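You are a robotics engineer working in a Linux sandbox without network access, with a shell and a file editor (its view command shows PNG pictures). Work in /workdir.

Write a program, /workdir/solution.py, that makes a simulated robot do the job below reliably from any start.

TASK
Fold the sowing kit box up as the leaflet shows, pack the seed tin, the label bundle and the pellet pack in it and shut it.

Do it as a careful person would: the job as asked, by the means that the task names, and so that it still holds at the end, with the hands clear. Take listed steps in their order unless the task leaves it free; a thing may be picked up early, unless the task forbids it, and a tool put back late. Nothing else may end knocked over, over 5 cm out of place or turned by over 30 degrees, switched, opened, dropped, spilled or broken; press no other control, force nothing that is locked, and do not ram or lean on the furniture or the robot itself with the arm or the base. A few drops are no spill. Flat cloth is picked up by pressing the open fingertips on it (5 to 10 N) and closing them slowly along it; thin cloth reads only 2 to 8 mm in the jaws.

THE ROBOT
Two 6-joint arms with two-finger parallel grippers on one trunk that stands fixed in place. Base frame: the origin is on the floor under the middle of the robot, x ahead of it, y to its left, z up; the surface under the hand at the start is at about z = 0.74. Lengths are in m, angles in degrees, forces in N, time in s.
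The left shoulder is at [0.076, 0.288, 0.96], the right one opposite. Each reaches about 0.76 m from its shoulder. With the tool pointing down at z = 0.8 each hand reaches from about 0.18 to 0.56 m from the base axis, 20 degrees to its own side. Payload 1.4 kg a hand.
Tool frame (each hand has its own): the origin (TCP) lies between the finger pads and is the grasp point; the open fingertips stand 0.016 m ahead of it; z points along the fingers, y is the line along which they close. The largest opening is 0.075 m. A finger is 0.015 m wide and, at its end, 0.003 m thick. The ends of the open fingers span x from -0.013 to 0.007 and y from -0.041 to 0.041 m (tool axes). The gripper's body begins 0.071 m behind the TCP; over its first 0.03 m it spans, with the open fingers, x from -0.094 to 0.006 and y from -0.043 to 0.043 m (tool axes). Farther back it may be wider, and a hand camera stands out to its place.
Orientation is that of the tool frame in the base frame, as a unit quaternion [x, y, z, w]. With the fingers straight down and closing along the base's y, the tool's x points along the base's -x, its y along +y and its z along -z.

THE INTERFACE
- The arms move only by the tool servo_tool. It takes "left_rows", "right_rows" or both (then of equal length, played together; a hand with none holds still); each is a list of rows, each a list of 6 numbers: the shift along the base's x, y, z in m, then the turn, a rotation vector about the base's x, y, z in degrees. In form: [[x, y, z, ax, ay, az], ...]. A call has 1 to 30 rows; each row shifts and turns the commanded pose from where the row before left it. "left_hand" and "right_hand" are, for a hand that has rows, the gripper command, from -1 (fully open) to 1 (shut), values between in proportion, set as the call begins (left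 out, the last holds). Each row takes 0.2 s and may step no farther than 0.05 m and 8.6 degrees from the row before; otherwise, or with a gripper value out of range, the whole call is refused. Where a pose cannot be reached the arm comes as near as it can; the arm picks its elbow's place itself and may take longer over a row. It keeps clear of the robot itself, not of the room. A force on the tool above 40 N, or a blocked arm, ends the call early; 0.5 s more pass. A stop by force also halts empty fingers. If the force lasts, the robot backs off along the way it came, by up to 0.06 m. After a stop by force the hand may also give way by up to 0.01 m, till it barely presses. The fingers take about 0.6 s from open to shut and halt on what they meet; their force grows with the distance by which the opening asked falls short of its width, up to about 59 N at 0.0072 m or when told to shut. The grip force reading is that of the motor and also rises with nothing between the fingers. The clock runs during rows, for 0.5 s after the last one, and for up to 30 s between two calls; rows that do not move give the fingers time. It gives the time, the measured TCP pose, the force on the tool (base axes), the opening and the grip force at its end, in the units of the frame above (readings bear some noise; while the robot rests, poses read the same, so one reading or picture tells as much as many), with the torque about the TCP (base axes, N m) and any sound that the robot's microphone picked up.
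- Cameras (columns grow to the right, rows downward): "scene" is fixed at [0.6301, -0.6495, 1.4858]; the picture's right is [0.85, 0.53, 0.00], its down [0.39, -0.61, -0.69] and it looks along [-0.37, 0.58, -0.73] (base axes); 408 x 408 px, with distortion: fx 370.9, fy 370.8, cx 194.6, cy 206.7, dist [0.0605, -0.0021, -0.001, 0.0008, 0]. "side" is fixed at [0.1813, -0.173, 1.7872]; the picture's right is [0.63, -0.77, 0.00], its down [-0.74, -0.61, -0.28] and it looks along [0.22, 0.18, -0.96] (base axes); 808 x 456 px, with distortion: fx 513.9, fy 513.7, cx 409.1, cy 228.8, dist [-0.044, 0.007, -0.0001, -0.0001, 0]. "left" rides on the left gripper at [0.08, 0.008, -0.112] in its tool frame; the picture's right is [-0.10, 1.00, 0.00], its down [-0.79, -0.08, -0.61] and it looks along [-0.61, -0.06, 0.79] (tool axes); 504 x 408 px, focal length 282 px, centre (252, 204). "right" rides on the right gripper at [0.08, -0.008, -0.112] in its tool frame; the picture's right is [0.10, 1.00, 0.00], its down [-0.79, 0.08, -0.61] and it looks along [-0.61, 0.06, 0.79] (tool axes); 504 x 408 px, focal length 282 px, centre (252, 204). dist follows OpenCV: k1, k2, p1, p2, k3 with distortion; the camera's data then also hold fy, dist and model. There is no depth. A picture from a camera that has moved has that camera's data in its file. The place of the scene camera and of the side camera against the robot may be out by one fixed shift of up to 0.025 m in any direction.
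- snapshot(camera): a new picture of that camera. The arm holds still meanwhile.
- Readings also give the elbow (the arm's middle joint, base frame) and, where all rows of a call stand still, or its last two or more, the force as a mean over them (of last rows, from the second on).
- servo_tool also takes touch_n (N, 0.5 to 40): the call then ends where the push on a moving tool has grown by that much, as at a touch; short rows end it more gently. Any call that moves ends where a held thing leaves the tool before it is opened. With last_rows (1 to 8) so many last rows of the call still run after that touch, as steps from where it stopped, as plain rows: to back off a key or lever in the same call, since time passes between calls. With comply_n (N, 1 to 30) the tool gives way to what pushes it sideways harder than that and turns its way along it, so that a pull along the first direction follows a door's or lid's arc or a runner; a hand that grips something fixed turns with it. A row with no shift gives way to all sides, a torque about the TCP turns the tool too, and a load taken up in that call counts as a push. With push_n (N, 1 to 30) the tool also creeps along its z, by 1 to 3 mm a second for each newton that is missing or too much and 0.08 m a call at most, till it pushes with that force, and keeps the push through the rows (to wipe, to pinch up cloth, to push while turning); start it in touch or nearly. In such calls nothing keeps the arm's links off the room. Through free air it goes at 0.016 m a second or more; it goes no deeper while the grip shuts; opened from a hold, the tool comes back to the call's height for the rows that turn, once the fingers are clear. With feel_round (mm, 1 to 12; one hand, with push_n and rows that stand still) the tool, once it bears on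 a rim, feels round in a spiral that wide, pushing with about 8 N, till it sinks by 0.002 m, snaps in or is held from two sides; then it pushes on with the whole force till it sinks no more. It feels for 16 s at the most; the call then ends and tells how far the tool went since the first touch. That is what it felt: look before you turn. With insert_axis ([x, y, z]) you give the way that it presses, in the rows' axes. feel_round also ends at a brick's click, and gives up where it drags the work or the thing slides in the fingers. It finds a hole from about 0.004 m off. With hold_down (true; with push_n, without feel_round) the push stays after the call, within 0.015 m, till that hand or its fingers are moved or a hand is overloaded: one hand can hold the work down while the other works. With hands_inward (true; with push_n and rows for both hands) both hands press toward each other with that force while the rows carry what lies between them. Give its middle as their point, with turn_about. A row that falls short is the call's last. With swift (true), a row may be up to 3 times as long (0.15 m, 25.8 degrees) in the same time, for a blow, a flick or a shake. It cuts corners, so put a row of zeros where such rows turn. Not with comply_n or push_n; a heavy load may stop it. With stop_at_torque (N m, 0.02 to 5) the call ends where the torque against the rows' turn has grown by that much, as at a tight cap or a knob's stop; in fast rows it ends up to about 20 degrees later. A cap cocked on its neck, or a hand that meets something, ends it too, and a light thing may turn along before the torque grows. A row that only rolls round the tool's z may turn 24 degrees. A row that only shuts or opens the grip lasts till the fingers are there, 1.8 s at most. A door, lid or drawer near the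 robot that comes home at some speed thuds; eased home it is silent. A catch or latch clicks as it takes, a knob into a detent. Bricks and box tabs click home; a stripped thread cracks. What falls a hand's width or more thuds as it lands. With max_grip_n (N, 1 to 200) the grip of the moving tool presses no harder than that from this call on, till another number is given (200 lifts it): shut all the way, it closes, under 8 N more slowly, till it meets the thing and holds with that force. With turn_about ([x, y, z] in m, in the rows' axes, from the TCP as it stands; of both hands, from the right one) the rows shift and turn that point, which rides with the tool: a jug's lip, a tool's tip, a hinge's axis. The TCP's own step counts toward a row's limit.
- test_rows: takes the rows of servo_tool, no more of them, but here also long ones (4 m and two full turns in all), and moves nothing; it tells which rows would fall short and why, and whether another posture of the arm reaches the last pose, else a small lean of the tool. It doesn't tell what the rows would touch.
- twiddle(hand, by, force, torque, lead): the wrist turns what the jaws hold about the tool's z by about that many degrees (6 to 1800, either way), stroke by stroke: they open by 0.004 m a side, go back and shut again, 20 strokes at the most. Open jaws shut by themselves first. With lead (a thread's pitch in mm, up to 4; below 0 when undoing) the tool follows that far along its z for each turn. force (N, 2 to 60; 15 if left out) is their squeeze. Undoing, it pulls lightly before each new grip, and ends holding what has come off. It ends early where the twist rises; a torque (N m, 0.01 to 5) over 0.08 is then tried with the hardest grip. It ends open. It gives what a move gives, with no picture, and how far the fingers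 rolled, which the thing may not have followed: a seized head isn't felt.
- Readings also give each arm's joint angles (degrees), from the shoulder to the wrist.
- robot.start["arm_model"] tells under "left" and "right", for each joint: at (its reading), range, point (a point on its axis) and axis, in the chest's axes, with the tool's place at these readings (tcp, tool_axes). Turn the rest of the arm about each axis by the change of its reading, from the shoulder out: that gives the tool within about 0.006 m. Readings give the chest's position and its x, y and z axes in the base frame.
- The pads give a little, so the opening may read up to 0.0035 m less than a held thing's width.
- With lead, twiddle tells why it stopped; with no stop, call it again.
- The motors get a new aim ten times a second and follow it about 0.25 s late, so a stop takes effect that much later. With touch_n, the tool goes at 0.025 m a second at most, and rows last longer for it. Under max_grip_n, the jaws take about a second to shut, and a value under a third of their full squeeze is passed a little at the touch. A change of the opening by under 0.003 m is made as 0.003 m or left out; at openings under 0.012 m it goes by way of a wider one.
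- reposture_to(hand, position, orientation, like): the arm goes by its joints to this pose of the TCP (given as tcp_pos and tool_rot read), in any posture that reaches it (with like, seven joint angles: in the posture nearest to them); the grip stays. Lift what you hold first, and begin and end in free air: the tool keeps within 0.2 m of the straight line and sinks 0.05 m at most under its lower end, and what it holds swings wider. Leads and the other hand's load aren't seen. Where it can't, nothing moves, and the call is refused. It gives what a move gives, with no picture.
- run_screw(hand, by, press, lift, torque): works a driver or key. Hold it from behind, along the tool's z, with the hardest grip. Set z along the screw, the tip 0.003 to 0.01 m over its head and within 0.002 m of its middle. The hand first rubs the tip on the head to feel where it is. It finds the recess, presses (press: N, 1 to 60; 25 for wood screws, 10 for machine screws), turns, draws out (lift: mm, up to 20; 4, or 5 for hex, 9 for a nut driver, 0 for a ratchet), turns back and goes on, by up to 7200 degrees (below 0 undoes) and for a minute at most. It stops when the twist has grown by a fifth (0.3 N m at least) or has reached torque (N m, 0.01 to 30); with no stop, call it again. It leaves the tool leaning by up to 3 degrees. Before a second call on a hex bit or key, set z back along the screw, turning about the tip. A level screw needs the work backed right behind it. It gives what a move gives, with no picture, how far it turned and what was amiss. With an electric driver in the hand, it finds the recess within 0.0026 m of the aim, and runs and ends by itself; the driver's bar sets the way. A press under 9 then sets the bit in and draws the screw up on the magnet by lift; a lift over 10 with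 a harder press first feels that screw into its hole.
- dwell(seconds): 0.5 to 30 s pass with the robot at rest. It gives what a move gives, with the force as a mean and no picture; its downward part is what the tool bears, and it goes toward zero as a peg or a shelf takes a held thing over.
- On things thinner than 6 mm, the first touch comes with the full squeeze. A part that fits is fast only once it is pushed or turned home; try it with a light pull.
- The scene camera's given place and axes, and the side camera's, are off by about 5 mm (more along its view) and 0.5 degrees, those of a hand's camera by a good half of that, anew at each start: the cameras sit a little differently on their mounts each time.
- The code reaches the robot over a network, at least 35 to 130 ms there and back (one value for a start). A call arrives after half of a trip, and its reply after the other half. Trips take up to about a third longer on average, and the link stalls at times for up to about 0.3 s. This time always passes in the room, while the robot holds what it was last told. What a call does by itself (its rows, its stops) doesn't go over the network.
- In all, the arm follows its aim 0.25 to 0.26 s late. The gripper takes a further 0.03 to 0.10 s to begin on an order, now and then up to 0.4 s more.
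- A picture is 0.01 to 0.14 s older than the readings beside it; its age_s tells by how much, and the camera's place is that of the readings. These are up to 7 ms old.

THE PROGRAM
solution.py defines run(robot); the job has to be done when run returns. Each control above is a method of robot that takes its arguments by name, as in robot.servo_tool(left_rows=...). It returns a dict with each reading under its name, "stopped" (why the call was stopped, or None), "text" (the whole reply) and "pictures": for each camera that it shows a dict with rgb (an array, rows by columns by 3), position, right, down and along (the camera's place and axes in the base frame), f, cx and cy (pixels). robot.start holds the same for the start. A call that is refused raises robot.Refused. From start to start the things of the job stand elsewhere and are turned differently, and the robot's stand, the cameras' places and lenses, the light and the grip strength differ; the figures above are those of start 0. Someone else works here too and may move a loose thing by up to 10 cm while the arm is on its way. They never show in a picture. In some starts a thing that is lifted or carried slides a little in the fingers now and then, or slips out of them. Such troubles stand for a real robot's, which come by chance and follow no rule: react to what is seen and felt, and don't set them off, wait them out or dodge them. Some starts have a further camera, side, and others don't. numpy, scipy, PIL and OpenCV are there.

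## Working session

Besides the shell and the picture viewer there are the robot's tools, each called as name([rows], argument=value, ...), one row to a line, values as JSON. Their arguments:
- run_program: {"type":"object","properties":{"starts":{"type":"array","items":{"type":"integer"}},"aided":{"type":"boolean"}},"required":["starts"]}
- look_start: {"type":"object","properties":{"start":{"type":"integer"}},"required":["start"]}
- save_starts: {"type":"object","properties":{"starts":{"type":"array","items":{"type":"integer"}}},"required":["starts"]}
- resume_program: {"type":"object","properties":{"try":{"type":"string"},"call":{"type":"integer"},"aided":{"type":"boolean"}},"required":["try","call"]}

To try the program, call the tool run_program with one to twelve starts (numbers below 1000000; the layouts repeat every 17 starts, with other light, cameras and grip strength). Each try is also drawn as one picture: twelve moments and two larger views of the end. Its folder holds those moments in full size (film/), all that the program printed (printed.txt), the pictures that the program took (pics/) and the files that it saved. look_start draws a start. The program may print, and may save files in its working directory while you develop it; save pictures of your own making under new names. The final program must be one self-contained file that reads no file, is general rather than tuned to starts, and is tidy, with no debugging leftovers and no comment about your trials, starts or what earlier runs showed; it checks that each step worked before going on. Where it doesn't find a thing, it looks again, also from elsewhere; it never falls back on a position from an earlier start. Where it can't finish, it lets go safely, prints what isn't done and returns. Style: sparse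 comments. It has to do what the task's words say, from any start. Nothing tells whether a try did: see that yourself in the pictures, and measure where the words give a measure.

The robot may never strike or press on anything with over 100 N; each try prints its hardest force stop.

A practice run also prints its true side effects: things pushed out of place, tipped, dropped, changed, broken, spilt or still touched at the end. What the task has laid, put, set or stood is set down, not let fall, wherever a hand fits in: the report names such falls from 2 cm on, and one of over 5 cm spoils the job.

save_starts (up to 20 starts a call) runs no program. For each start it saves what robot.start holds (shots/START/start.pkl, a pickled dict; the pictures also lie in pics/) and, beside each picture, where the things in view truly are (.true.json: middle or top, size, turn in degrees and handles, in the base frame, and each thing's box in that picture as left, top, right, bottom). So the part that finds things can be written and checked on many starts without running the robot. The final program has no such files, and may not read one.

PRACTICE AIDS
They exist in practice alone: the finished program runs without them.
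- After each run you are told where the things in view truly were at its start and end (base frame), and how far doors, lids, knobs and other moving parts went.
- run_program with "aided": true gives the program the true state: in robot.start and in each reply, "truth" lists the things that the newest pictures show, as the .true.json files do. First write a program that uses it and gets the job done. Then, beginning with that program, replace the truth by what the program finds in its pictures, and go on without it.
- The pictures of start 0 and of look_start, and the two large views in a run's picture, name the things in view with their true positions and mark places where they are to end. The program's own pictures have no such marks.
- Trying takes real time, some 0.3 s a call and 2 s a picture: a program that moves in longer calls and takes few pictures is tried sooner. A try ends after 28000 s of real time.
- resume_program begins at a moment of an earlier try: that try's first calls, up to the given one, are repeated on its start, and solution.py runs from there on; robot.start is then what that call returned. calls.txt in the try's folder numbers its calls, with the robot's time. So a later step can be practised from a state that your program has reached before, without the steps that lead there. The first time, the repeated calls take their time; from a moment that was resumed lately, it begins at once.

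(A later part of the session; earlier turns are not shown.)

```bash
cd /workdir && W=200 ./oe 105 | awk '/^STEP/{p=1} /^STEP (push|flatten)/{p=0} p||/^LOOK/' | cut -c1-150
```

```text
LOOK #595 t1046 cpu3.5 box 411 -44 -3.1 err -0.6 0.3 -0.3 FW=11(+3) WT=12(+6) IW=17(-13) LS=91 LFE=85(+4) LBE=97 RS=90(+2) RFE=80(+8) RBE=93
STEP fold the front wall up 2
front right -1 0 hold left [0.0 25.0 3.0] [-0.19 0.17 0.97]
#596 R[-33 -337 241] w0 f[0 0 -1]  box 412 -44 -2.9
#597 L[0 20 77] w0 f[0 0 0]
#598 L[0 20 16] w0 f[1 1 -1]
#599 L[-4 24 4] w0 f[2 -2 -4]
#600 L[-7 25 2] w0 f[0 0 -16] FW=12
#601 R[0 -151 88] w40 f[0 0 0]
#602 R[0 -150 27] w40 f[0 0 0]
#603 L[-7 25 2] w0 f[1 0 -12] R[-2 -133 28] w40 f[2 0 0] WT=13 IW=18 | err 0 1 [0 -6 -1] ff [0 1.4 -0.4] felt [-0.1 0 0.4]
#604 L[-8 25 2] w0 f[1 0 -13] R[-3 -125 38] w40 f[0 0 0] FW=17 WT=15 IW=21 | err 5 5 [1 -2 2] slid [-1 -1 0] ff [0 1.6 -0.6] felt [0.1 -0.6 1.1]
#605 L[-6 27 1] w0 f[0 1 -13] R[-1 -116 46] w40 f[0 1 1] FW=22 WT=18 IW=25 RS=89 RFE=81 | err 9 8 [1 3 1] slid [1 1 0] ff [0 1.6 -0.6] felt [0.1 -0.3 
#606 L[-7 26 1] w0 f[1 1 -12] R[0 -107 51] w40 f[0 1 1] FW=29 WT=22 IW=28 LS=90 LFE=86 RS=88 | err 17 15 [0 3 0] slid [1 1 0] ff [0 1.2 0.2] felt [0.2
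#607 L[-7 25 1] w0 f[0 0 -14] R[0 -97 60] w40 f[-1 0 2] FW=40 WT=24 IW=30 RS=87 RFE=83 | err 24 25 [-1 -1 -1] ff [0 1.3 0.8] felt [0.6 1.1 0.7]
#608 L[-8 24 2] w0 f[0 0 -14] R[-1 -86 67] w40 f[0 0 1] FW=50 WT=27 IW=33 LFE=87 RS=86 RFE=84 | err 34 34 [-1 0 -1] slid [-1 -1 0] ff [0 1.6 0.7] felt
#609 L[-8 24 2] w0 f[0 0 -14] R[-1 -73 72] w40 f[1 2 0] FW=60 WT=29 IW=35 LFE=88 RFE=86 | err 43 43 [-1 0 -2] slid [-1 -1 0] ff [0 1.9 0.5] felt [0.2 
#610 L[-8 24 2] w0 f[0 -1 -12] R[-1 -60 74] w40 f[1 2 0] FW=69 WT=31 IW=38 RFE=87 | err 52 52 [-1 -1 -2] slid [-1 -1 0] ff [0 2.2 0.2] felt [-0.2 1.6 
#611 L[-7 25 2] w0 f[0 -2 -14] R[-1 -48 71] w40 f[1 3 0] FW=77 WT=36 IW=44 LFE=89 RFE=88 | err 60 60 [0 -1 -1] slid [0 -1 0] ff [0 2.3 -0.3] felt [0 1
#612 L[-7 26 1] w0 f[1 0 -14] R[-1 -107 102] w40 f[0 0 1] FW=29 WT=22 IW=31 LS=89 LFE=85 RFE=80
#613 L[-9 28 70] w0 f[2 -1 0]
#614 L[-70 92 253] w0 f[0 1 0]
#616 R[-58 -154 255] w0 f[0 -1 0]  box 412 -44 -2.8
LOOK #617 t1087 cpu2.7 box 411 -44 -3.0 err -0.7 0.5 -0.2 FW=29(+2) WT=22(-18) IW=31(+16) LS=89(-7) LFE=85(+4) LBE=97 RS=86(+2) RFE=80(+9) RBE=93
LOOK #643 t1131 cpu1.4 box 412 -47 -2.7 err -0.3 -2.9 0.1 FW=25(+6) WT=22(-18) IW=31(+16) LS=92 LFE=88(+2) LBE=97(-3) RS=86(+2) RFE=80(+9) RBE=93
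LOOK #668 t1167 cpu1.3 box 399 -55 -6.8 err -4.1 -11.5 -0.6 FW=16(+16) WT=22(-17) IW=30(+16) LS=92 LFE=87(+3) LBE=97(-3) RS=90 RFE=80 RBE=93(-15)
STEP turn the right back ear in 1
right back ear left 90.0 42.0 210.0 0.45 hold right [-20.0 -20.0 3.0] [-0.18 -0.18 0.97]
   contact [35 24 18 15 15 16 21 27 32] [7 5 4 4 4 4 5 5 7]
#669 L[-83 418 240] w0 f[0 0 0]  box 403 -44 -6.1
#670 R[-16 -31 73] w0 f[0 0 0]  box 403 -44 -6.2
#671 R[-16 -31 11] w0 f[0 0 -2]
#672 R[-19 -35 2] w0 f[3 2 -4]
#673 R[-20 -38 -1] w0 f[1 -1 -20]
#674 L[47 95 79] w0 f[0 0 0]
#675 L[49 97 28] w0 f[-3 0 0]
#676 L[44 79 28] w0 f[-1 1 0] R[-21 -38 -1] w0 f[1 -1 -18] | err 0 0 [-2 -1 -2] ff [0 -0.1 0.0] felt [0.4 -0.9 -0.9]
#677 L[39 73 27] w0 f[0 -1 0] R[-21 -37 -1] w0 f[0 0 -17] RBE=97 | err 3 3 [1 1 -1] slid [-1 0 0] ff [0 -0.2 0.0] felt [0.7 -1.2 -1.1]
#678 L[38 69 27] w0 f[0 -1 1] R[-22 -36 -1] w0 f[0 0 -18] RBE=102 | err 7 7 [0 -1 0] slid [-1 1 0] ff [0 -0.4 0.0] felt [0.4 -1.3 -1.2]
#679 L[38 61 27] w0 f[1 -1 -2] R[-20 -37 -1] w0 f[0 1 -18] RBE=111 | err 12 12 [2 0 0] ff [0.1 -0.6 0] felt [0.1 -0.7 -0.7]
#680 L[42 51 28] w0 f[2 0 0] R[-21 -37 -1] w0 f[0 -1 -18] RBE=124 | err 18 19 [-2 1 -1] slid [-1 0 0] ff [0.2 -0.8 0] felt [0.6 -1.1 -1.1]
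#681 L[45 43 28] w0 f[3 -1 -1] R[-21 -38 -1] w0 f[0 -1 -16] RS=89 RBE=134 | err 25 26 [-3 0 -1] slid [-1 0 0] ff [0.5 -1 -0.1] felt [0.5 -1 -0.8]
#682 L[49 35 26] w0 f[3 -2 0] R[-21 -38 -1] w0 f[0 0 -19] RBE=144 | err 32 33 [-2 0 0] ff [0.9 -1.1 -0.2] felt [0.5 -0.7 -0.7]
#683 L[53 29 27] w0 f[2 -1 -1] R[-22 -36 -1] w0 f[0 -1 -18] RBE=150 | err 38 40 [-2 1 -1] slid [-2 1 0] ff [1.2 -1 -0.3] felt [0.3 -0.8 -0.7]
#684 L[61 26 26] w0 f[2 -1 -1] R[-21 -37 -1] w0 f[0 0 -18] RBE=160 | err 46 48 [-2 -1 -2] slid [-1 1 0] ff [1.5 -0.8 -0.4] felt [0.6 -1 -0.9]
#685 dwell
#686 L[43 88 71] w0 f[0 0 1] RS=88 RBE=96
#687 R[-22 -38 69] w0 f[1 1 2]
#688 L[-27 103 236] w0 f[-1 1 0]
#690 R[-1 -143 235] w0 f[0 0 0]
LOOK #691 t1229 cpu1.5 box 403 -63 -6.3 err -0.2 -19.3 -0.1 FW=16(+15) WT=22(-17) IW=30(+16) LS=92 LFE=87(+3) LBE=97(-3) RS=88(+2) RFE=80 RBE=96(-15)
STEP turn the right back ear in 2
right back ear left 135.0 42.0 330.0 0.45 hold right [-0.0 -30.0 3.0] [-0.18 -0.18 0.97]
   contact [10 7 6 6 6 3 5 6 7] [5 4 4 3 3 2 2 3 3]
#692 L[-79 420 243] w0 f[-1 0 -1]  box 403 -44 -6.1
#693 R[8 -46 75] w0 f[1 1 0]  box 403 -44 -6.2
#694 R[9 -45 13] w0 f[-1 -1 -1]
#695 R[5 -49 3] w0 f[2 2 -4]
#696 R[4 -51 0] w0 f[1 -2 -18]
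#697 L[51 86 77] w0 f[2 -1 -1]
#698 L[49 85 28] w0 f[1 0 0]
#699 L[47 69 27] w0 f[1 -1 0] R[4 -50 0] w0 f[-1 0 -20] RBE=99 | err 0 0 [-3 -1 -1] slid [0 1 0] ff [0 -0.1 0.0] felt [0.7 -0.9 -1.0]
#700 L[45 64 28] w0 f[0 -1 0] R[4 -50 0] w0 f[-2 0 -19] RBE=106 | err 5 4 [-2 -2 -1] slid [-1 1 0] ff [0 -0.3 0.0] felt [1 -1.4 -1.5]
#701 L[42 55 28] w0 f[-1 1 -1] R[3 -49 0] w0 f[-1 0 -18] RBE=114 | err 10 11 [1 1 -1] slid [-1 2 0] ff [0 -0.5 0] felt [0.9 -1.2 -1.7]
#702 L[41 48 26] w0 f[2 -1 0] R[3 -49 0] w0 f[-1 1 -17] RBE=121 | err 17 16 [2 -1 1] slid [-1 2 0] ff [0.2 -0.7 0] felt [0.8 -1.1 -1.3]
#703 L[46 40 29] w0 f[1 -2 0] R[3 -50 0] w0 f[0 0 -19] RBE=133 | err 22 22 [-1 0 -2] slid [-1 2 0] ff [0.4 -0.8 -0.1] felt [1.2 -1.5 -2.1]
#704 L[51 30 28] w0 f[-1 -1 0] R[3 -49 0] w0 f[0 0 -19] RBE=145 | err 28 29 [-2 2 -2] slid [-1 2 0] ff [0.6 -0.9 -0.1] felt [1.3 -1.3 -1.8]
#705 L[57 26 27] w0 f[1 -2 -1] R[3 -49 0] w0 f[-1 0 -18] RBE=153 | err 34 36 [-3 1 -1] slid [-1 2 0] ff [1.1 -1.1 -0.2] felt [1.4 -1.2 -1.4]
#706 L[64 21 25] w0 f[1 -1 -1] R[3 -49 0] w0 f[-1 0 -19] RS=87 RBE=163 | err 43 44 [-2 -1 -1] slid [-1 2 0] ff [1.5 -0.9 -0.4] felt [1.7 -1.5 -1.7]
#707 L[68 18 22] w0 f[2 -2 -1] R[3 -49 0] w0 f[0 0 -19] RBE=169 | err 48 48 [-1 -1 1] slid [-1 2 0] ff [1.7 -0.7 -0.4] felt [1.1 -0.8 -1.1]
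#708 dwell
#709 L[47 79 72] w0 f[0 0 0] RBE=102
#710 R[2 -50 68] w0 f[-2 -1 1]
#711 R[3 -151 235] w0 f[0 0 0]
#713 L[-22 96 236] w0 f[0 0 1]
LOOK #714 t1288 cpu1.5 box 405 -63 -6.2 err 2.1 -18.6 0.0 FW=16(+15) WT=22(-17) IW=30(+16) LS=92 LFE=87(+3) LBE=97(-3) RS=87(+3) RFE=80 RBE=102(-12)
STEP roll the front wall over the ears 3
roll right -1 0 hold left [-0.0 55.0 3.0] [-0.05 0.50 0.87]
#715 R[-4 -337 239] w0 f[-2 0 -1]
#716 L[7 33 78] w0 f[0 0 -1]
#717 L[7 33 15] w0 f[-1 -1 -1]
#718 L[3 35 7] w0 f[2 0 -3]
#719 L[2 38 4] w0 f[0 1 -15]
#720 R[5 -202 99] w56 f[1 0 0]
#721 R[5 -202 39] w56 f[0 -1 0]
#722 L[2 38 4] w0 f[1 -1 -13] R[6 -174 35] w56 f[-1 1 0] | err 0 0 [-2 0 1] ff [0 0.5 0.0] felt [-0.6 -0.3 0.7]
#723 L[2 38 4] w0 f[1 0 -14] R[2 -167 40] w56 f[-1 -1 0] FW=19 IW=31 | err 4 3 [2 0 2] ff [0 0.7 0.0] felt [-0.2 -0.6 1.4]
#724 L[2 38 4] w0 f[0 2 -14] R[3 -160 45] w56 f[0 0 0] FW=25 LFE=88 | err 7 7 [1 0 1] ff [0 0.9 0.0] felt [0.2 -0.5 1.4]
#725 L[2 38 4] w0 f[1 0 -13] R[4 -151 51] w56 f[-2 1 2] FW=32 WT=23 IW=32 | err 11 12 [0 -1 0] ff [0 1.2 0.0] felt [0.1 -0.4 1.5]
#726 L[2 38 4] w0 f[1 1 -14] R[4 -141 55] w56 f[0 1 0] FW=37 WT=26 IW=36 LS=91 RS=86 RFE=81 | err 16 16 [0 0 -1] ff [0 1.4 0.0] felt [0.1 -0.1 1.0]
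#727 L[2 38 4] w0 f[1 0 -14] R[4 -130 57] w56 f[0 1 0] FW=41 WT=30 IW=41 RS=85 | err 20 20 [0 0 0] ff [0 1.7 -0.6] felt [-0.1 -0.4 0.9]
#728 L[2 38 4] w0 f[0 0 -14] R[4 -120 58] w56 f[1 1 -1] FW=49 WT=32 IW=42 RFE=82 | err 23 23 [1 0 -1] ff [0 2.2 -1.6] felt [0.1 0.7 -0.4]
#729 L[1 36 4] w0 f[0 0 -13] R[4 -109 55] w56 f[0 1 -2] FW=53 WT=37 IW=50 RFE=83 | err 26 27 [-1 -3 1] slid [-1 -2 0] ff [0 3.2 -2.6] felt [-0.2 0.8 -
#730 L[2 37 4] w0 f[1 -1 -14] R[4 -98 50] w56 f[-2 1 -1] FW=60 WT=41 IW=54 LFE=89 RFE=85 | err 31 33 [0 -3 0] slid [0 -1 0] ff [0 5 -4.3] felt [-0.3 0
#731 L[2 37 4] w0 f[1 1 -14] R[4 -94 41] w51 f[1 1 -3] FW=58 WT=49 IW=66 RS=87 RFE=86 | err 39 40 [0 2 2] slid [0 -1 0] ff [0 4.1 -6.6] felt [-0.4 0.6
#732 L[2 38 4] w0 f[0 1 -14] R[4 -85 41] w43 f[1 2 -4] FW=62 WT=52 IW=69 RS=90 RFE=88 | err 45 43 [0 0 -3] slid [0 -1 0] ff [0 3.5 -6.2] felt [-0.1 1 
#733 L[2 37 4] w0 f[1 -1 -13] R[4 -82 43] w38 f[1 2 -9] RFE=90 | err 48 44 [0 -1 -8] slid [0 -1 0] ff [0 3.3 -5.8] felt [0.1 2.4 -7.2]
#734 L[1 36 4] w0 f[2 0 -14] R[4 -83 42] w38 f[0 3 -11] | err 49 44 [-1 0 -9] slid [-1 -2 0] ff [0 3.2 -5.7] felt [0.3 3.3 -10.3]
#735 L[1 36 4] w0 f[1 -1 -14] R[4 -82 42] w38 f[2 3 -12] FW=63 RFE=92 | err 49 44 [-1 -1 -8] slid [-1 -2 0] ff [0 3.2 -5.7] felt [0.5 4.2 -13.2]
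#736 L[1 36 4] w0 f[1 -3 -14] R[4 -82 41] w38 f[3 6 -16] WT=51 IW=70 RFE=94 | err 49 45 [-1 -2 -7] slid [-1 -3 0] ff [0 3.2 -5.7] felt [0.6 5 -15.8]
#737 L[1 35 4] w0 f[0 -3 -14] R[4 -81 41] w38 f[3 5 -18] FW=64 WT=50 IW=71 RS=91 RFE=95 | err 50 45 [-1 -2 -9] slid [-1 -3 0] ff [0 3.2 -5.5] felt [0.
#738 L[1 35 5] w0 f[-1 -3 -13] R[4 -81 41] w38 f[1 6 -19] RFE=96 | err 50 45 [-1 -3 -9] slid [-1 -3 0] ff [0 3.2 -5.5] felt [0.7 5 -18.4]
#739 L[1 37 4] w0 f[0 0 -15] R[4 -78 45] w23 f[1 4 -13] FW=75 WT=6 IW=114 RS=92 RFE=100
#740 R[4 -77 45] w21 f[1 1 -15] FW=77 IW=115
#741 R[4 -77 45] w20 f[1 3 -14] FW=78 WT=4 IW=116
#742 R[4 -76 45] w20 f[1 1 -14] FW=79 IW=117
#743 R[4 -76 45] w19 f[1 2 -14] FW=80 WT=3 IW=118
  squeezed 19.0
#744 R[4 -76 45] w19 f[-1 0 -15]
#745 R[4 -76 45] w18 f[-1 0 -14] FW=81
#746 L[1 38 4] w0 f[1 0 -13] R[4 -76 49] w15 f[0 1 -7] WT=10 IW=112
#747 L[2 38 4] w0 f[0 -1 -14] R[5 -89 49] w0 f[-3 1 -12] FW=59 WT=41 IW=81 RFE=89
#748 L[1 38 4] w0 f[0 0 -13] R[4 -101 43] w0 f[-1 4 -7] FW=43 WT=43 IW=82 LFE=88 RFE=88
#749 L[1 38 4] w0 f[-1 0 -14] R[4 -107 40] w0 f[0 5 -5] FW=35 IW=85
#750 L[1 38 4] w0 f[0 0 -14] R[4 -106 40] w0 f[0 4 -5]
#751 L[1 38 4] w0 f[0 -1 -14] R[4 -106 40] w0 f[0 4 -4]
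#752 R[4 -102 45] w0 f[-2 2 -3] FW=42 WT=39 IW=86
#753 R[3 -104 47] w6 f[-1 2 -3] FW=44 WT=38
#754 R[3 -125 61] w60 f[-1 2 -3] WT=39
#755 R[3 -103 114] w60 f[-3 0 0] FW=41 WT=22 IW=69
#756 L[1 39 73] w0 f[-1 0 0]
#757 L[-72 83 242] w0 f[0 0 0]
#759 R[-47 -163 241] w0 f[0 -1 0]
LOOK #760 t1349 cpu3.5 box 402 -45 -6.7 err -0.6 -0.6 -0.5 FW=41 WT=22(+12) IW=69(-12) LS=91(-4) LFE=88(+2) LBE=97(-3) RS=92(+2) RFE=88(-10) RBE=102(-
LOOK #779 t1390 cpu1.2 box 406 -46 -5.4 err 0.4 -1.7 -0.2 FW=41 WT=22(+12) IW=69(-12) LS=92(-3) LFE=88(+3) LBE=97(-2) RS=92(+2) RFE=88(-10) RBE=102(-1
LOOK #801 t1426 cpu1.1 box 402 -45 -7.7 err 0.9 -2.3 -0.6 FW=41 WT=22(+12) IW=68(-12) LS=92(-3) LFE=88(+3) LBE=97(-2) RS=92 RFE=88(+3) RBE=102
STEP roll the front wall over the ears 4
roll right -1 0 hold left [-0.0 55.0 3.0] [-0.09 0.66 0.74]
#802 R[5 -339 238] w0 f[2 0 0]  box 401 -43 -7.2
#803 L[1 53 77] w0 f[-1 1 0]  box 401 -43 -7.1
#804 L[1 52 15] w0 f[1 -1 -2]
#805 L[1 50 16] w0 f[1 0 0]
#806 L[-2 52 7] w0 f[0 -1 -5]  box 401 -44 -7.1
#807 L[-2 55 3] w0 f[1 -1 -15]
#808 R[2 -105 103] w75 f[1 0 -1]
#809 R[1 -103 44] w75 f[0 0 -1]
#810 L[-2 55 3] w0 f[0 -1 -14] R[1 -75 40] w75 f[1 0 -1] | err 0 0 [-1 0 0] ff [0 0.5 0.0] felt [0 -0.1 0.0]
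#811 L[-2 55 3] w0 f[0 1 -14] R[0 -69 43] w75 f[0 0 1] FW=48 | err 5 4 [0 -1 4] ff [0 1.5 0.0] felt [-0.3 -0.6 1.9]
#812 L[-2 55 3] w0 f[0 2 -13] R[0 -60 50] w75 f[-2 1 2] FW=61 LFE=89 RFE=89 | err 9 10 [0 -2 0] ff [0 2.3 0.0] felt [0 -0.4 2.0]
#813 L[-2 55 3] w0 f[0 0 -14] R[0 -51 55] w75 f[0 2 0] FW=75 | err 15 15 [0 -1 0] ff [0 3.6 0.0] felt [-0.3 0.5 2.0]
#814 L[-2 55 3] w0 f[0 1 -13] R[0 -46 57] w71 f[0 1 1] FW=83 BW=1 box 401 -44 -7.1 tilt1 | err 19 17 [1 -2 -3] ff [0 4.4 0.0] felt [-0.3 1.7 1.6]
#815 L[-2 55 4] w0 f[1 -1 -13] R[0 -47 56] w66 f[0 2 1] FW=86 LFE=90 RFE=90 | err 20 16 [0 -4 -3] slid [-1 -1 0] ff [0 4.6 0.0] felt [-0.3 1.4 1.8]
#816 L[-2 54 3] w0 f[0 0 -13] R[0 -48 56] w71 f[0 1 0] FW=83 BW=0 LFE=89 RFE=89 box 401 -44 -7.1 | err 19 17 [0 -1 -1] slid [-1 -1 0] ff [0 4.4 0.0] f
#817 L[-3 54 3] w0 f[0 -1 -15] R[-1 -50 55] w67 f[0 2 -1] FW=82 box 402 -44 -7.2 | err 20 14 [0 -1 -1] slid [-1 -1 0] ff [0 4.6 0.0] felt [-0.2 1.2 1.
#818 L[-3 54 3] w0 f[1 -1 -15] R[-1 -50 55] w71 f[1 2 1] FW=79 | err 19 15 [0 1 0] slid [-1 -1 0] ff [0 4.4 0.0] felt [-0.2 1.2 1.1]
#819 L[-3 55 3] w0 f[-1 -1 -15] R[-1 -50 55] w71 f[1 2 1] | err 19 15 [0 1 0] slid [0 -1 0] ff [0 4.4 0.0] felt [-0.4 1.2 1.0]
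#820 L[-3 55 3] w0 f[2 0 -14] R[-1 -50 55] w71 f[1 3 1] | err 19 15 [0 1 0] slid [-1 -1 0] ff [0 4.4 0.0] felt [-0.5 1.2 0.7]
#821 L[-3 54 3] w0 f[0 0 -14] R[-1 -50 55] w71 f[1 3 2] FW=80 box 402 -43 -7.2 | err 19 19 [0 0 0] slid [-1 -1 0] ff [0 4.4 0.0] felt [-0.6 1.4 0.9]
#822 L[-3 54 3] w0 f[0 -1 -12] R[-1 -51 53] w64 f[-2 1 0] FW=84 LFE=90 RFE=90 box 402 -43 -7.1 | err 21 20 [-1 -3 0] slid [-1 -1 0] ff [0 4.8 0.0] fel
#823 L[-3 54 3] w0 f[0 0 -14] R[0 -54 53] w57 f[-2 2 -1] | err 22 22 [0 -2 0] slid [-1 -1 0] ff [0 5 0.0] felt [-0.2 0.9 2.3]
#824 L[-3 54 3] w0 f[1 -1 -12] R[-1 -59 52] w49 f[-1 1 1] FW=82 LFE=89 RFE=89 | err 24 5 [0 -1 0] slid [-1 -1 0] ff [0 5 0.0] felt [0 0.9 2.4]
#825 L[-3 54 3] w0 f[0 -2 -13] R[-1 -66 51] w75 f[-2 -1 1] FW=58 IW=69 | err 10 8 [0 3 1] slid [-1 -1 0] ff [0 2.5 0.0] felt [-0.2 -0.9 1.6]
#826 L[-3 55 3] w0 f[2 0 -13] R[-2 -60 54] w75 f[0 2 0] FW=64 | err 13 11 [1 4 0] ff [0 3.2 0.0] felt [0 0.6 0.6]
#827 L[-3 54 3] w0 f[0 -1 -14] R[-2 -52 56] w75 f[1 2 0] FW=76 | err 16 16 [1 0 -1] slid [-1 -1 0] ff [0 3.8 0.0] felt [-0.1 1.8 0.2]
#828 L[-3 53 4] w0 f[0 0 -13] R[-1 -50 56] w71 f[1 1 0] FW=80 | err 19 16 [0 0 -1] slid [-1 -1 0] ff [0 4.4 0.0] felt [0 2.5 0.1]
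#829 L[-4 52 3] w0 f[1 -2 -13] R[-1 -50 55] w71 f[0 1 -1] | err 19 16 [0 -1 -1] slid [-1 -2 0] ff [0 4.4 0.0] felt [0.1 2.7 0]
#830 L[-4 53 3] w0 f[2 1 -14] R[-1 -51 55] w71 f[1 1 -1] | err 19 19 [0 0 0] slid [-1 -2 0] ff [0 4.4 0.0] felt [0.2 2.5 0.3]
#831 L[-4 52 3] w0 f[1 0 -13] R[-1 -52 53] w64 f[0 2 -1] FW=84 | err 21 20 [0 -4 1] slid [-2 -2 0] ff [0 4.8 0.0] felt [0 1.3 1.5]
#832 L[-3 53 3] w0 f[-1 0 -14] R[-1 -56 52] w60 f[-1 0 1] FW=79 | err 22 22 [0 0 1] slid [-1 -1 0] ff [0 5 0.0] felt [-0.1 0.6 2.2]
#833 L[-3 54 3] w0 f[0 0 -14] R[-1 -62 50] w50 f[0 4 0] FW=76 WT=16 IW=80 | err 24 3 [1 2 2] slid [-1 0 0] ff [0 5 0.0] felt [-0.1 1.2 2.5]
#834 L[-3 53 4] w0 f[-1 0 -13] R[0 -68 51] w75 f[0 0 1] FW=56 IW=69 | err 8 7 [-2 2 0] slid [-1 -1 0] ff [0 2.1 0.0] felt [-0.1 -0.3 1.0]
#835 L[-4 54 3] w0 f[0 1 -13] R[-1 -63 53] w75 f[1 2 0] FW=61 | err 12 10 [-1 4 1] slid [-1 0 0] ff [0 3 0.0] felt [0 1 0.6]
#836 L[-4 53 3] w0 f[0 0 -14] R[-1 -54 55] w75 f[-2 1 0] FW=72 | err 15 15 [0 -1 0] slid [-1 -2 0] ff [0 3.6 0.0] felt [-0.5 1.3 0.7]
#837 L[-3 54 3] w0 f[1 -1 -14] R[-1 -49 56] w71 f[1 3 1] FW=81 | err 19 16 [0 -1 -1] slid [-1 -1 0] ff [0 4.4 0.0] felt [-0.4 1.9 0.8]
#838 L[-4 53 3] w0 f[1 -2 -15] R[-1 -49 56] w71 f[0 2 1] | err 19 17 [-1 -2 -1] slid [-1 -2 0] ff [0 4.4 0.0] felt [-0.5 2.1 0.5]
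#839 L[-4 53 3] w0 f[0 0 -14] R[-1 -51 55] w66 f[1 2 0] FW=84 LFE=90 RFE=90 | err 20 15 [-1 -2 -1] slid [-1 -2 0] ff [0 4.6 0.0] felt [-0.3 1.8 0.8]
#840 L[-4 53 3] w0 f[0 0 -12] R[-1 -50 55] w71 f[1 2 -1] FW=81 LFE=89 RFE=89 | err 19 16 [0 -1 -1] slid [-1 -1 0] ff [0 4.4 0.0] felt [-0.4 1.4 0.7]
#841 L[-4 53 3] w0 f[0 -1 -13] R[-1 -50 55] w71 f[-1 1 0] FW=80 | err 19 19 [0 0 0] slid [-1 -1 0] ff [0 4.4 0.0] felt [-0.5 1.3 0.7]
#842 L[-3 54 3] w0 f[2 -1 -13] R[-1 -53 53] w64 f[-1 2 1] FW=81 | err 21 21 [1 -1 1] slid [-1 0 0] ff [0 4.8 0.0] felt [-0.5 0.8 1.5]
#843 L[-3 54 3] w0 f[0 -1 -14] R[-2 -55 52] w56 f[0 2 1] FW=83 | err 23 22 [1 -3 0] slid [-1 -1 0] ff [0 5 0.0] felt [-0.4 0.7 2.1]
#844 L[-1 46 12] w0 f[0 0 -1] R[-1 -72 48] w48 f[0 -1 0] FW=64 WT=26 IW=84 box 402 -39 -7.2 tilt1 stopped in row 1 (right hand): the held thing left t
#845 L[-3 49 3] w0 f[1 -1 -14] R[-2 -66 51] w49 f[2 4 2] FW=70 WT=20 IW=82 BW=1 box 402 -39 -7.3 tilt1 | err 24 4 [1 0 1] slid [0 -2 0] ff [0 5 0.0] f
#846 L[-3 49 3] w0 f[1 -1 -14] R[0 -69 52] w75 f[-1 -1 0] FW=55 IW=69 BW=0 box 402 -39 -7.2 | err 9 9 [-1 0 -1] slid [-1 -2 0] ff [0 2.3 0.0] felt [0.
#847 L[-2 50 3] w0 f[-1 1 -15] R[0 -62 54] w75 f[1 1 0] FW=61 | err 14 13 [0 3 0] slid [0 -1 0] ff [0 3.4 0.0] felt [0.1 0 0.8]
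#848 L[-3 49 3] w0 f[-1 -2 -15] R[-1 -73 98] w75 f[-1 0 0] FW=45 LFE=88 RFE=88
#849 L[-7 53 66] w0 f[-3 0 0]
#850 L[-81 91 241] w0 f[-1 1 0]
#852 R[-47 -152 250] w0 f[-1 -1 0]  box 402 -39 -7.3
LOOK #853 t1493 cpu2.9 box 400 -40 -7.7 err -1.8 -1.3 -0.5 FW=45 WT=20(+11) IW=69(-14) LS=92(-4) LFE=88(+3) LBE=97(-2) RS=92(+2) RFE=88(+3) RBE=102
LOOK #884 t1541 cpu3.8 box 401 -39 -7.8 err -1.3 -0.0 -0.5 FW=12 WT=9 IW=21(-3) LS=91(-2) LFE=85(+7) LBE=97(-2) RS=90(+2) RFE=80(+11) RBE=102
STEP fold the front wall up 3
front right -1 -10 hold left [0.0 55.0 3.0] [-0.40 0.30 0.87]
#885 R[5 -338 242] w0 f[0 0 1]
#886 L[4 62 69] w0 f[0 -1 0]
#887 L[5 62 8] w0 f[1 0 0]
#888 L[3 60 8] w0 f[2 -1 1]
#889 L[3 58 9] w0 f[0 0 1]
#890 L[1 60 5] w0 f[1 -1 -2]  box 402 -39 -7.2
#891 L[-1 62 1] w0 f[2 -2 -18] RBE=101
#892 R[5 -147 93] w40 f[0 1 0]  box 402 -39 -7.7
#893 R[5 -148 30] w40 f[0 1 0] WT=12 IW=27
#894 L[-2 61 1] w0 f[2 0 -16] R[3 -131 31] w40 f[-1 0 1] | err 0 2 [0 -8 -2] slid [-1 -1 0] ff [0 1 -0.2] felt [-0.1 -1.1 0.4]
#895 L[-2 62 1] w0 f[2 -2 -18] R[2 -124 42] w40 f[-1 1 1] FW=17 WT=13 RS=89 | err 6 6 [2 0 1] ff [0 1.2 -0.2] felt [-0.1 -1.8 1.7]
#896 L[-2 63 1] w0 f[1 1 -16] R[3 -114 48] w40 f[0 1 0] FW=23 WT=16 IW=30 LS=90 RFE=81 | err 11 10 [0 1 1] slid [-1 1 0] ff [0 1.2 0] felt [0 -1.4 1.8
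#897 L[-2 63 1] w0 f[2 1 -16] R[5 -105 55] w40 f[-1 1 0] FW=32 WT=20 IW=33 LFE=86 RS=88 RFE=82 | err 19 19 [-1 1 -1] slid [-1 1 0] ff [0 1.1 0.7] felt
#898 L[-3 62 1] w0 f[1 0 -16] R[4 -95 62] w40 f[1 1 1] FW=40 WT=24 IW=38 RS=87 | err 27 28 [-2 -1 0] slid [-1 0 0] ff [0 1.3 0.9] felt [0 -0.4 1.5]
#899 L[-2 61 1] w0 f[2 -2 -17] R[4 -82 69] w40 f[0 2 0] FW=52 LS=89 LFE=87 RS=86 RFE=84 | err 37 37 [-1 0 0] slid [-1 -1 0] ff [0 1.7 0.6] felt [-0.1 
#900 L[-3 61 1] w0 f[1 -1 -16] R[4 -70 75] w40 f[-1 1 0] FW=61 WT=26 IW=40 LFE=88 RFE=86 | err 46 46 [-2 0 -3] slid [-1 -1 0] ff [0 2 0.2] felt [0 0.9
#901 L[-2 60 1] w0 f[2 -2 -17] R[4 -56 74] w40 f[1 2 -1] FW=69 WT=31 IW=46 RFE=87 | err 55 56 [-1 -1 -2] slid [-1 -1 0] ff [0 2.2 -0.3] felt [-0.3 0.8
#902 L[-2 61 1] w0 f[2 -1 -16] R[4 -50 72] w40 f[1 4 -2] FW=71 WT=35 IW=51 | err 60 60 [-1 0 -1] slid [-1 -1 0] ff [0 2.2 -0.5] felt [0 1 -1.9]
#903 L[-2 61 1] w0 f[2 -1 -16] R[3 -105 105] w40 f[-1 0 1] FW=27 WT=19 IW=35 LFE=85 RFE=80
#904 L[-5 68 65] w0 f[0 0 1]
#905 L[-83 90 244] w0 f[1 0 0]
#907 R[-48 -154 256] w0 f[1 -1 0]
LOOK #908 t1583 cpu2.9 box 401 -39 -7.7 err -0.5 0.3 -0.1 FW=27 WT=19(-15) IW=35(+14) LS=89 LFE=85(+7) LBE=97(-2) RS=86(+2) RFE=80(+12) RBE=101
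STEP fold the front wall up 4
front right -1 -10 hold left [-0.0 55.0 3.0] [-0.09 0.66 0.74]
#909 R[9 -338 243] w0 f[-2 1 0]
#910 L[4 58 70] w0 f[0 0 0]
#911 L[3 58 9] w0 f[0 0 -1]
#912 L[1 54 9] w0 f[-1 0 0]
#913 L[2 53 11] w0 f[0 0 1]
#914 L[0 53 7] w0 f[0 -1 -5] LFE=84
#915 L[-1 55 4] w0 f[1 -3 -18]
#916 R[6 -119 113] w40 f[0 0 0]
#917 R[6 -118 54] w40 f[-1 1 -1]  box 402 -40 -7.7
#918 R[6 -119 53] w40 f[0 0 -2]
#919 L[-2 56 4] w0 f[2 0 -15] R[3 -106 52] w40 f[1 1 -1] FW=28 WT=20 IW=36 | err 0 3 [1 -3 -1] ff [0 0.5 -0.2] felt [-0.1 -0.8 0]
#920 L[-2 56 4] w0 f[2 -1 -18] R[4 -96 60] w40 f[-2 0 1] FW=39 WT=22 LFE=85 RS=85 | err 15 15 [1 0 -1] ff [0 0.6 1.2] felt [0.2 -0.3 0.8]
#921 L[-2 56 4] w0 f[1 0 -17] R[7 -82 69] w40 f[2 2 0] FW=53 WT=24 IW=38 LS=88 LFE=86 RS=84 RFE=83 | err 26 30 [-3 -4 -3] slid [-1 0 0] ff [0 1.2 2.0]
#922 L[-3 55 4] w0 f[2 -1 -16] R[8 -62 78] w40 f[0 2 1] FW=66 WT=27 IW=41 LFE=88 RFE=86 | err 41 48 [-5 -8 -6] slid [-1 -1 0] ff [0 2.3 2.3] felt [0.3
#923 L[-2 55 4] w0 f[2 -1 -17] R[8 -43 78] w40 f[0 2 0] FW=71 WT=33 IW=50 | err 59 60 [-4 -7 -5] slid [-1 -1 0] ff [0 3.3 1.5] felt [-0.1 0.4 -1.0]
#924 L[-2 56 4] w0 f[2 -1 -17] R[5 -94 115] w40 f[1 0 1] FW=28 WT=19 IW=35 LFE=85 RFE=80
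#925 L[-5 59 66] w0 f[0 0 1]
#926 L[-80 92 247] w0 f[0 0 0]
#928 R[-46 -154 255] w0 f[0 0 1]  box 402 -40 -7.8
LOOK #929 t1623 cpu2.7 box 402 -38 -7.7 err 0.0 1.9 0.1 FW=28 WT=19(-15) IW=35(+15) LS=88 LFE=85(+7) LBE=97(-2) RS=84(+2) RFE=80(+12) RBE=101
STOPPED
```

```bash
cd /workdir; diff -r /tmp/src_094 src | head -200; cmp /tmp/clean_b_094.py runs/094_start130/solution.py && echo same; wc /tmp/clean_b_094.py
```

```text
diff -r /tmp/src_094/e_job.py src/e_job.py
4a5
> UNROLLED = {'wall top': 42, 'inner wall': 64}
diff -r /tmp/src_094/f_two.py src/f_two.py
256c256,257
<         places, points, edges, _ = self.edge_path('inner wall', states, 0, rolls, widths, np.interp(wall, (40, 70), (0.026, 0.018)))
---
>         bites = np.interp(wall, (40, 70), (0.026, 0.018)) if self.attempt == 1 else np.interp(wall, (15, 35), (0.026, 0.037))
>         places, points, edges, _ = self.edge_path('inner wall', states, 0, rolls, widths, bites)
278,279c279,280
<         wall[:30] = np.linspace(first, wall[29], 30)
<         rolls = np.interp(over, (100, 150), (-25, 0))
---
>         wall[:30] = np.interp(range(30), (0, 18, 29), (first, 91, 88)) if curled else np.linspace(first, wall[29], 30)
>         rolls = np.interp(over, (max(bent, 100), 150), (-25, 0))
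281c282
<         places = self.on_panel(states, 'inner wall', np.interp(over, (50, 150), (-0.15, -0.17)))
---
>         places = self.on_panel(states, 'inner wall', np.interp(over, (bent if curled else 50, 150), (-0.15, -0.17)))
291c292
<             share = np.interp(range(61), (29, 40), (1, 0))
---
>             share = np.interp(range(61), (18, 29), (1, 0))
317a319,321
>         place = arms.point(hand, NOSE)
>         if place[2] < TABLE + 0.018:
>             arms.settle(hand, np.r_[place[:2], TABLE + 0.023], R[-1], NOSE, 0.001)
327c331
<         self.box = box.bent(ROLLED)
---
>         self.box = box.bent(ROLLED if arms.clicks else {'front wall': 52, **UNROLLED})
339a344,361
> 
>     def unroll(self, holds):
>         """Sweeps the front wall out flat, since it cannot lock once its inner crease has taken most of the fold."""
>         box, steps = self.box, np.linspace(0, 4, 41)
>         y, z = (np.interp(steps, range(5), knots) for knots in ((-0.038, -0.085, -0.122, -0.152, -0.166), (0.042, 0.052, 0.038, 0.022, 0.003)))
>         places, rolls, points = box.world(np.c_[0 * y, y, z]), np.interp(steps, (1, 3), (0, 10)), np.tile(TIP * EZ, (len(y), 1))
>         forces = np.c_[0 * y, np.interp(steps, (0, 3, 4), (-1, -4, 0)), np.interp(steps, (2, 4), (0, -9))] @ box.axes.T
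>         path = [a[::10] for a in ([box] * len(y), places, rolls, points, 0 * y, forces)]
>         (hand, flip, lean), stance = self.pair(self.astride_works(-EY, *path, FRONT), holds, [box], 14, forces[25], 'the front wall')
>         say('unroll', hand, flip, lean, 'hold', stance[0], fmt(self.box.local(stance[1]) * 1e3), fmt(-stance[2][:, 2] @ self.box.axes, 2))
>         self.take_hold(stance)
>         R, point = self.astride_tool(-EY, rolls, points, flip, lean)
>         self.come_to(hand, places[0], R[0], point[0], 0)
>         at = self.follow(hand, places, R, point, forces, limit=18, stride=0.012)
>         self.arms.call('dwell', seconds=5)
>         back = np.arange(at, min(at - 1, 20), -5)
>         self.leave(hand, places[back], R[back], point[back])
>         self.box = self.box.but(front_wall=11, wall_top=12, inner_wall=17)
diff -r /tmp/src_094/i_look.py src/i_look.py
86a87,88
>             if self.box.angles['wall top'] + self.box.angles['inner wall'] > 150:
>                 self.box = self.box.bent(UNROLLED)
diff -r /tmp/src_094/j_main.py src/j_main.py
54c54,57
<             down = a['front wall'] < 30 and a['wall top'] + a['inner wall'] < 75
---
>             curled = a['wall top'] + a['inner wall'] > 75
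>             if curled and self.tries['roll the front wall over the ears'] > 2 * self.tries['flatten the front wall'] + 1:
>                 yield 'flatten the front wall', do(self.unroll, INSIDE), FRONT, walls
>             down = a['front wall'] < 30 and not curled
same
  2229  16324 127739 /tmp/clean_b_094.py
```

```bash
cd /workdir; sed -n 268,345p /tmp/src_094/f_two.py; grep -n "clicks" /tmp/src_094/*.py; ls runs/094_start119; head -5 runs/094_start119/calls.txt; grep -il click runs/094_start*/* | head
```

```text
    def roll_path(self):
        """The inner fingertip bears on the inner wall while the outer finger comes to back the front wall.
        A wall that is curled already is first pushed upright by the outer finger."""
        angles, axes = self.box.angles, self.box.axes
        first, begun = angles['front wall'], angles['wall top'] + angles['inner wall']
        curled = begun > 75
        bent = min(begun, 125) if curled else max(begun + 22, 50)
        over = np.r_[np.interp(range(30), (18, 29), (min(begun, bent), bent)), np.linspace(bent, 150, 32)[1:]]
        wall = np.interp(over, (55, 85, 125, 145), (91, 85, 85, 89))
        wall[:30] = np.linspace(first, wall[29], 30)
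        rolls = np.interp(over, (100, 150), (-25, 0))
        states = [self.front(a, b) for a, b in zip(wall, over)]
        places = self.on_panel(states, 'inner wall', np.interp(over, (50, 150), (-0.15, -0.17)))
        jaws = axes @ astride(-EY, rolls, 0, 1)
        outside = np.stack([self.on_panel(states, 'front wall', 0 * wall + y) for y in np.linspace(-0.08, -0.1255, 24)], 1)
        spans = (outside - places[:, None]) @ jaws
        widths = np.where(spans[..., 2] < 0.003, spans[..., 1], 0).max(1)
        inward = np.interp(range(61), (0, 22, 31, 45, 60), (0.5, 5 if curled else 1.8, 5, 3.5, 2.5))
        press = np.interp(over - over[0], (0, 25, 50), (0, 4, 7.5)) * np.interp(over, (90, 150), (1, 0.55))
        forces = np.c_[0 * over, inward, -press] @ axes.T
        if curled:
            tips = self.on_panel(states, 'front wall', 0 * wall - 0.115)
            share = np.interp(range(61), (29, 40), (1, 0))
            places += share[:, None] * (tips - WIDE * jaws[..., 1] - places)
            widths += share * (WIDE - widths)
        else:
            widths = np.maximum(widths, np.interp(over, (90, 135), (0.056, 0.03), right=0))
        points = np.c_[0 * widths, -widths / 2 - np.interp(over, (60, 120), (0.003, 0)), 0 * widths + TIP]
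        return (states, places, rolls, points, widths, forces), over

    def roll_front(self, holds):
        """Rolls the wall over the ears, squeezes it shut and rocks it, lightly held, till its tabs drop into their slots."""
        arms, box = self.arms, self.box
        whole, over = self.roll_path()
        _, places, rolls, points, widths, forces = whole
        rocked = self.front(90, 180), box.world(vec(0, -0.078, 0.022)), 20, TIP * EZ, 0.02, -6 * EZ
        path = [np.array([*a[::10], last]) for a, last in zip(whole, rocked)]
        works = [(w[0], 4 * w[1], *w[2:]) for w in self.astride_works(-EY, *path, FRONT + ['left front ear', 'right front ear', 'base'])]
        (hand, flip, lean), stance = self.pair(works, holds, path[0], 14, path[5][3], 'the front wall')
        say('roll', hand, flip, lean, 'hold', stance[0], fmt(self.box.local(stance[1]) * 1e3), fmt(-stance[2][:, 2] @ self.box.axes, 2))
        self.take_hold(stance)
        self.righted = set()
        R, point = self.astride_tool(-EY, rolls, points, flip, lean)
        self.come_to(hand, places[0] - 0.027 * box.axes[:, 1] + 0.004 * EZ, R[0], point[0], widths[0])
        at = self.follow(hand, places, R, point, forces, widths, limit=18, max_grip_n=22)
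        if over[at] < 108:
            back = np.arange(at, -1, -5)
            self.leave(hand, places[back], R[back], point[back], WIDE)
            return
        place = box.world(vec(0, -0.0732, np.clip(arms.point(hand, NOSE)[2] - TABLE, 0.017, 0.022))) + self.slid()
        self.bear(hand, [solve(hand, place, R[-1], NOSE, -2 * EZ)] * 5, np.zeros(3), 0, max_grip_n=50)
        squeezed = arms.jaws(hand, 0, 50)
        say('  squeezed', round(squeezed * 1e3, 1))
        if 0.004 < squeezed < 0.025:
            self.rock(hand)
        place, axes = arms.point(hand, NOSE), arms.pose(hand)[1]
        arms.move(hand, [solve(hand, place, axes, NOSE)] * 3, 0.06, max_grip_n=200)
        arms.move(hand, solve(hand, place + 0.07 * EZ, rot(box.hinge('front wall')[1], -10) @ R[-1], NOSE), step=0.015)
        self.box = box.bent(ROLLED)

    def rock(self, hand):
        """Leans the jaws inward with the rolled wall in them, which draws its inner half down."""
        arms, axis, pivot = self.arms, self.box.hinge('front wall')[1], NOSE - 0.017 * EZ
        place, R = arms.point(hand, pivot), arms.pose(hand)[1]
        arms.jaws(hand, 0, 32)
        for roll in (5, 10, 15, 20, 24, 28):
            self.bear(hand, [solve(hand, place, rot(axis, roll) @ R, pivot, -min(roll / 1.5, 8) * EZ)] * 2, np.zeros(3))
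            if arms.clicks > 1:
                break
        arms.move(hand, solve(hand, place, rot(axis, roll) @ R, pivot, -2 * EZ))
        arms.move(hand, arms.aimed(hand), arms.width(hand) + 0.005, max_grip_n=200)

    def seat_front(self):
        """Presses on top of the rolled wall, so that its tabs click home."""
        if self.attempt > 1:
            self.roll_front(INSIDE)
        for x in (0, -0.045, 0.045):
/tmp/src_094/c_arms.py:20:        self.fleeing, self.clicks = False, 0
/tmp/src_094/c_arms.py:27:        self.clicks += str(reply.get('heard')).count('click')
/tmp/src_094/f_two.py:336:            if arms.clicks > 1:
/tmp/src_094/f_two.py:346:            if self.arms.clicks < 2:
/tmp/src_094/i_look.py:86:            self.arms.clicks = 0
/tmp/src_094/j_main.py:61:        if self.arms.clicks < 2 and self.tries['click the tabs home'] < 4:
calls.txt
film
film.png
pics
printed.txt
solution.py
1 2.2 s servo_tool
2 5.2 s servo_tool
3 5.2 s snapshot
4 7.7 s servo_tool
5 7.7 s snapshot
runs/094_start119/solution.py
runs/094_start120/solution.py
runs/094_start121/solution.py
runs/094_start122/solution.py
runs/094_start123/solution.py
runs/094_start124/solution.py
runs/094_start125/solution.py
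runs/094_start126/solution.py
runs/094_start127/solution.py
runs/094_start128/solution.pygrep: runs/094_start119/film: Is a directory
grep: runs/094_start119/pics: Is a directory
grep: runs/094_start120/film: Is a directory
grep: runs/094_start120/pics: Is a directory
grep: runs/094_start121/film: Is a directory
grep: runs/094_start121/pics: Is a directory
grep: runs/094_start122/film: Is a directory
grep: runs/094_start122/pics: Is a directory
grep: runs/094_start123/film: Is a directory
grep: runs/094_start123/pics: Is a directory
grep: runs/094_start124/film: Is a directory
grep: runs/094_start124/pics: Is a directory
grep: runs/094_start125/film: Is a directory
grep: runs/094_start125/pics: Is a directory
grep: runs/094_start126/film: Is a directory
grep: runs/094_start126/pics: Is a directory
grep: runs/094_start127/film: Is a directory
grep: runs/094_start127/pics: Is a directory
grep: runs/094_start128/film: Is a directory
grep: runs/094_start128/pics: Is a directory
grep: runs/094_start129/film: Is a directory
grep: runs/094_start129/pics: Is a directory
```

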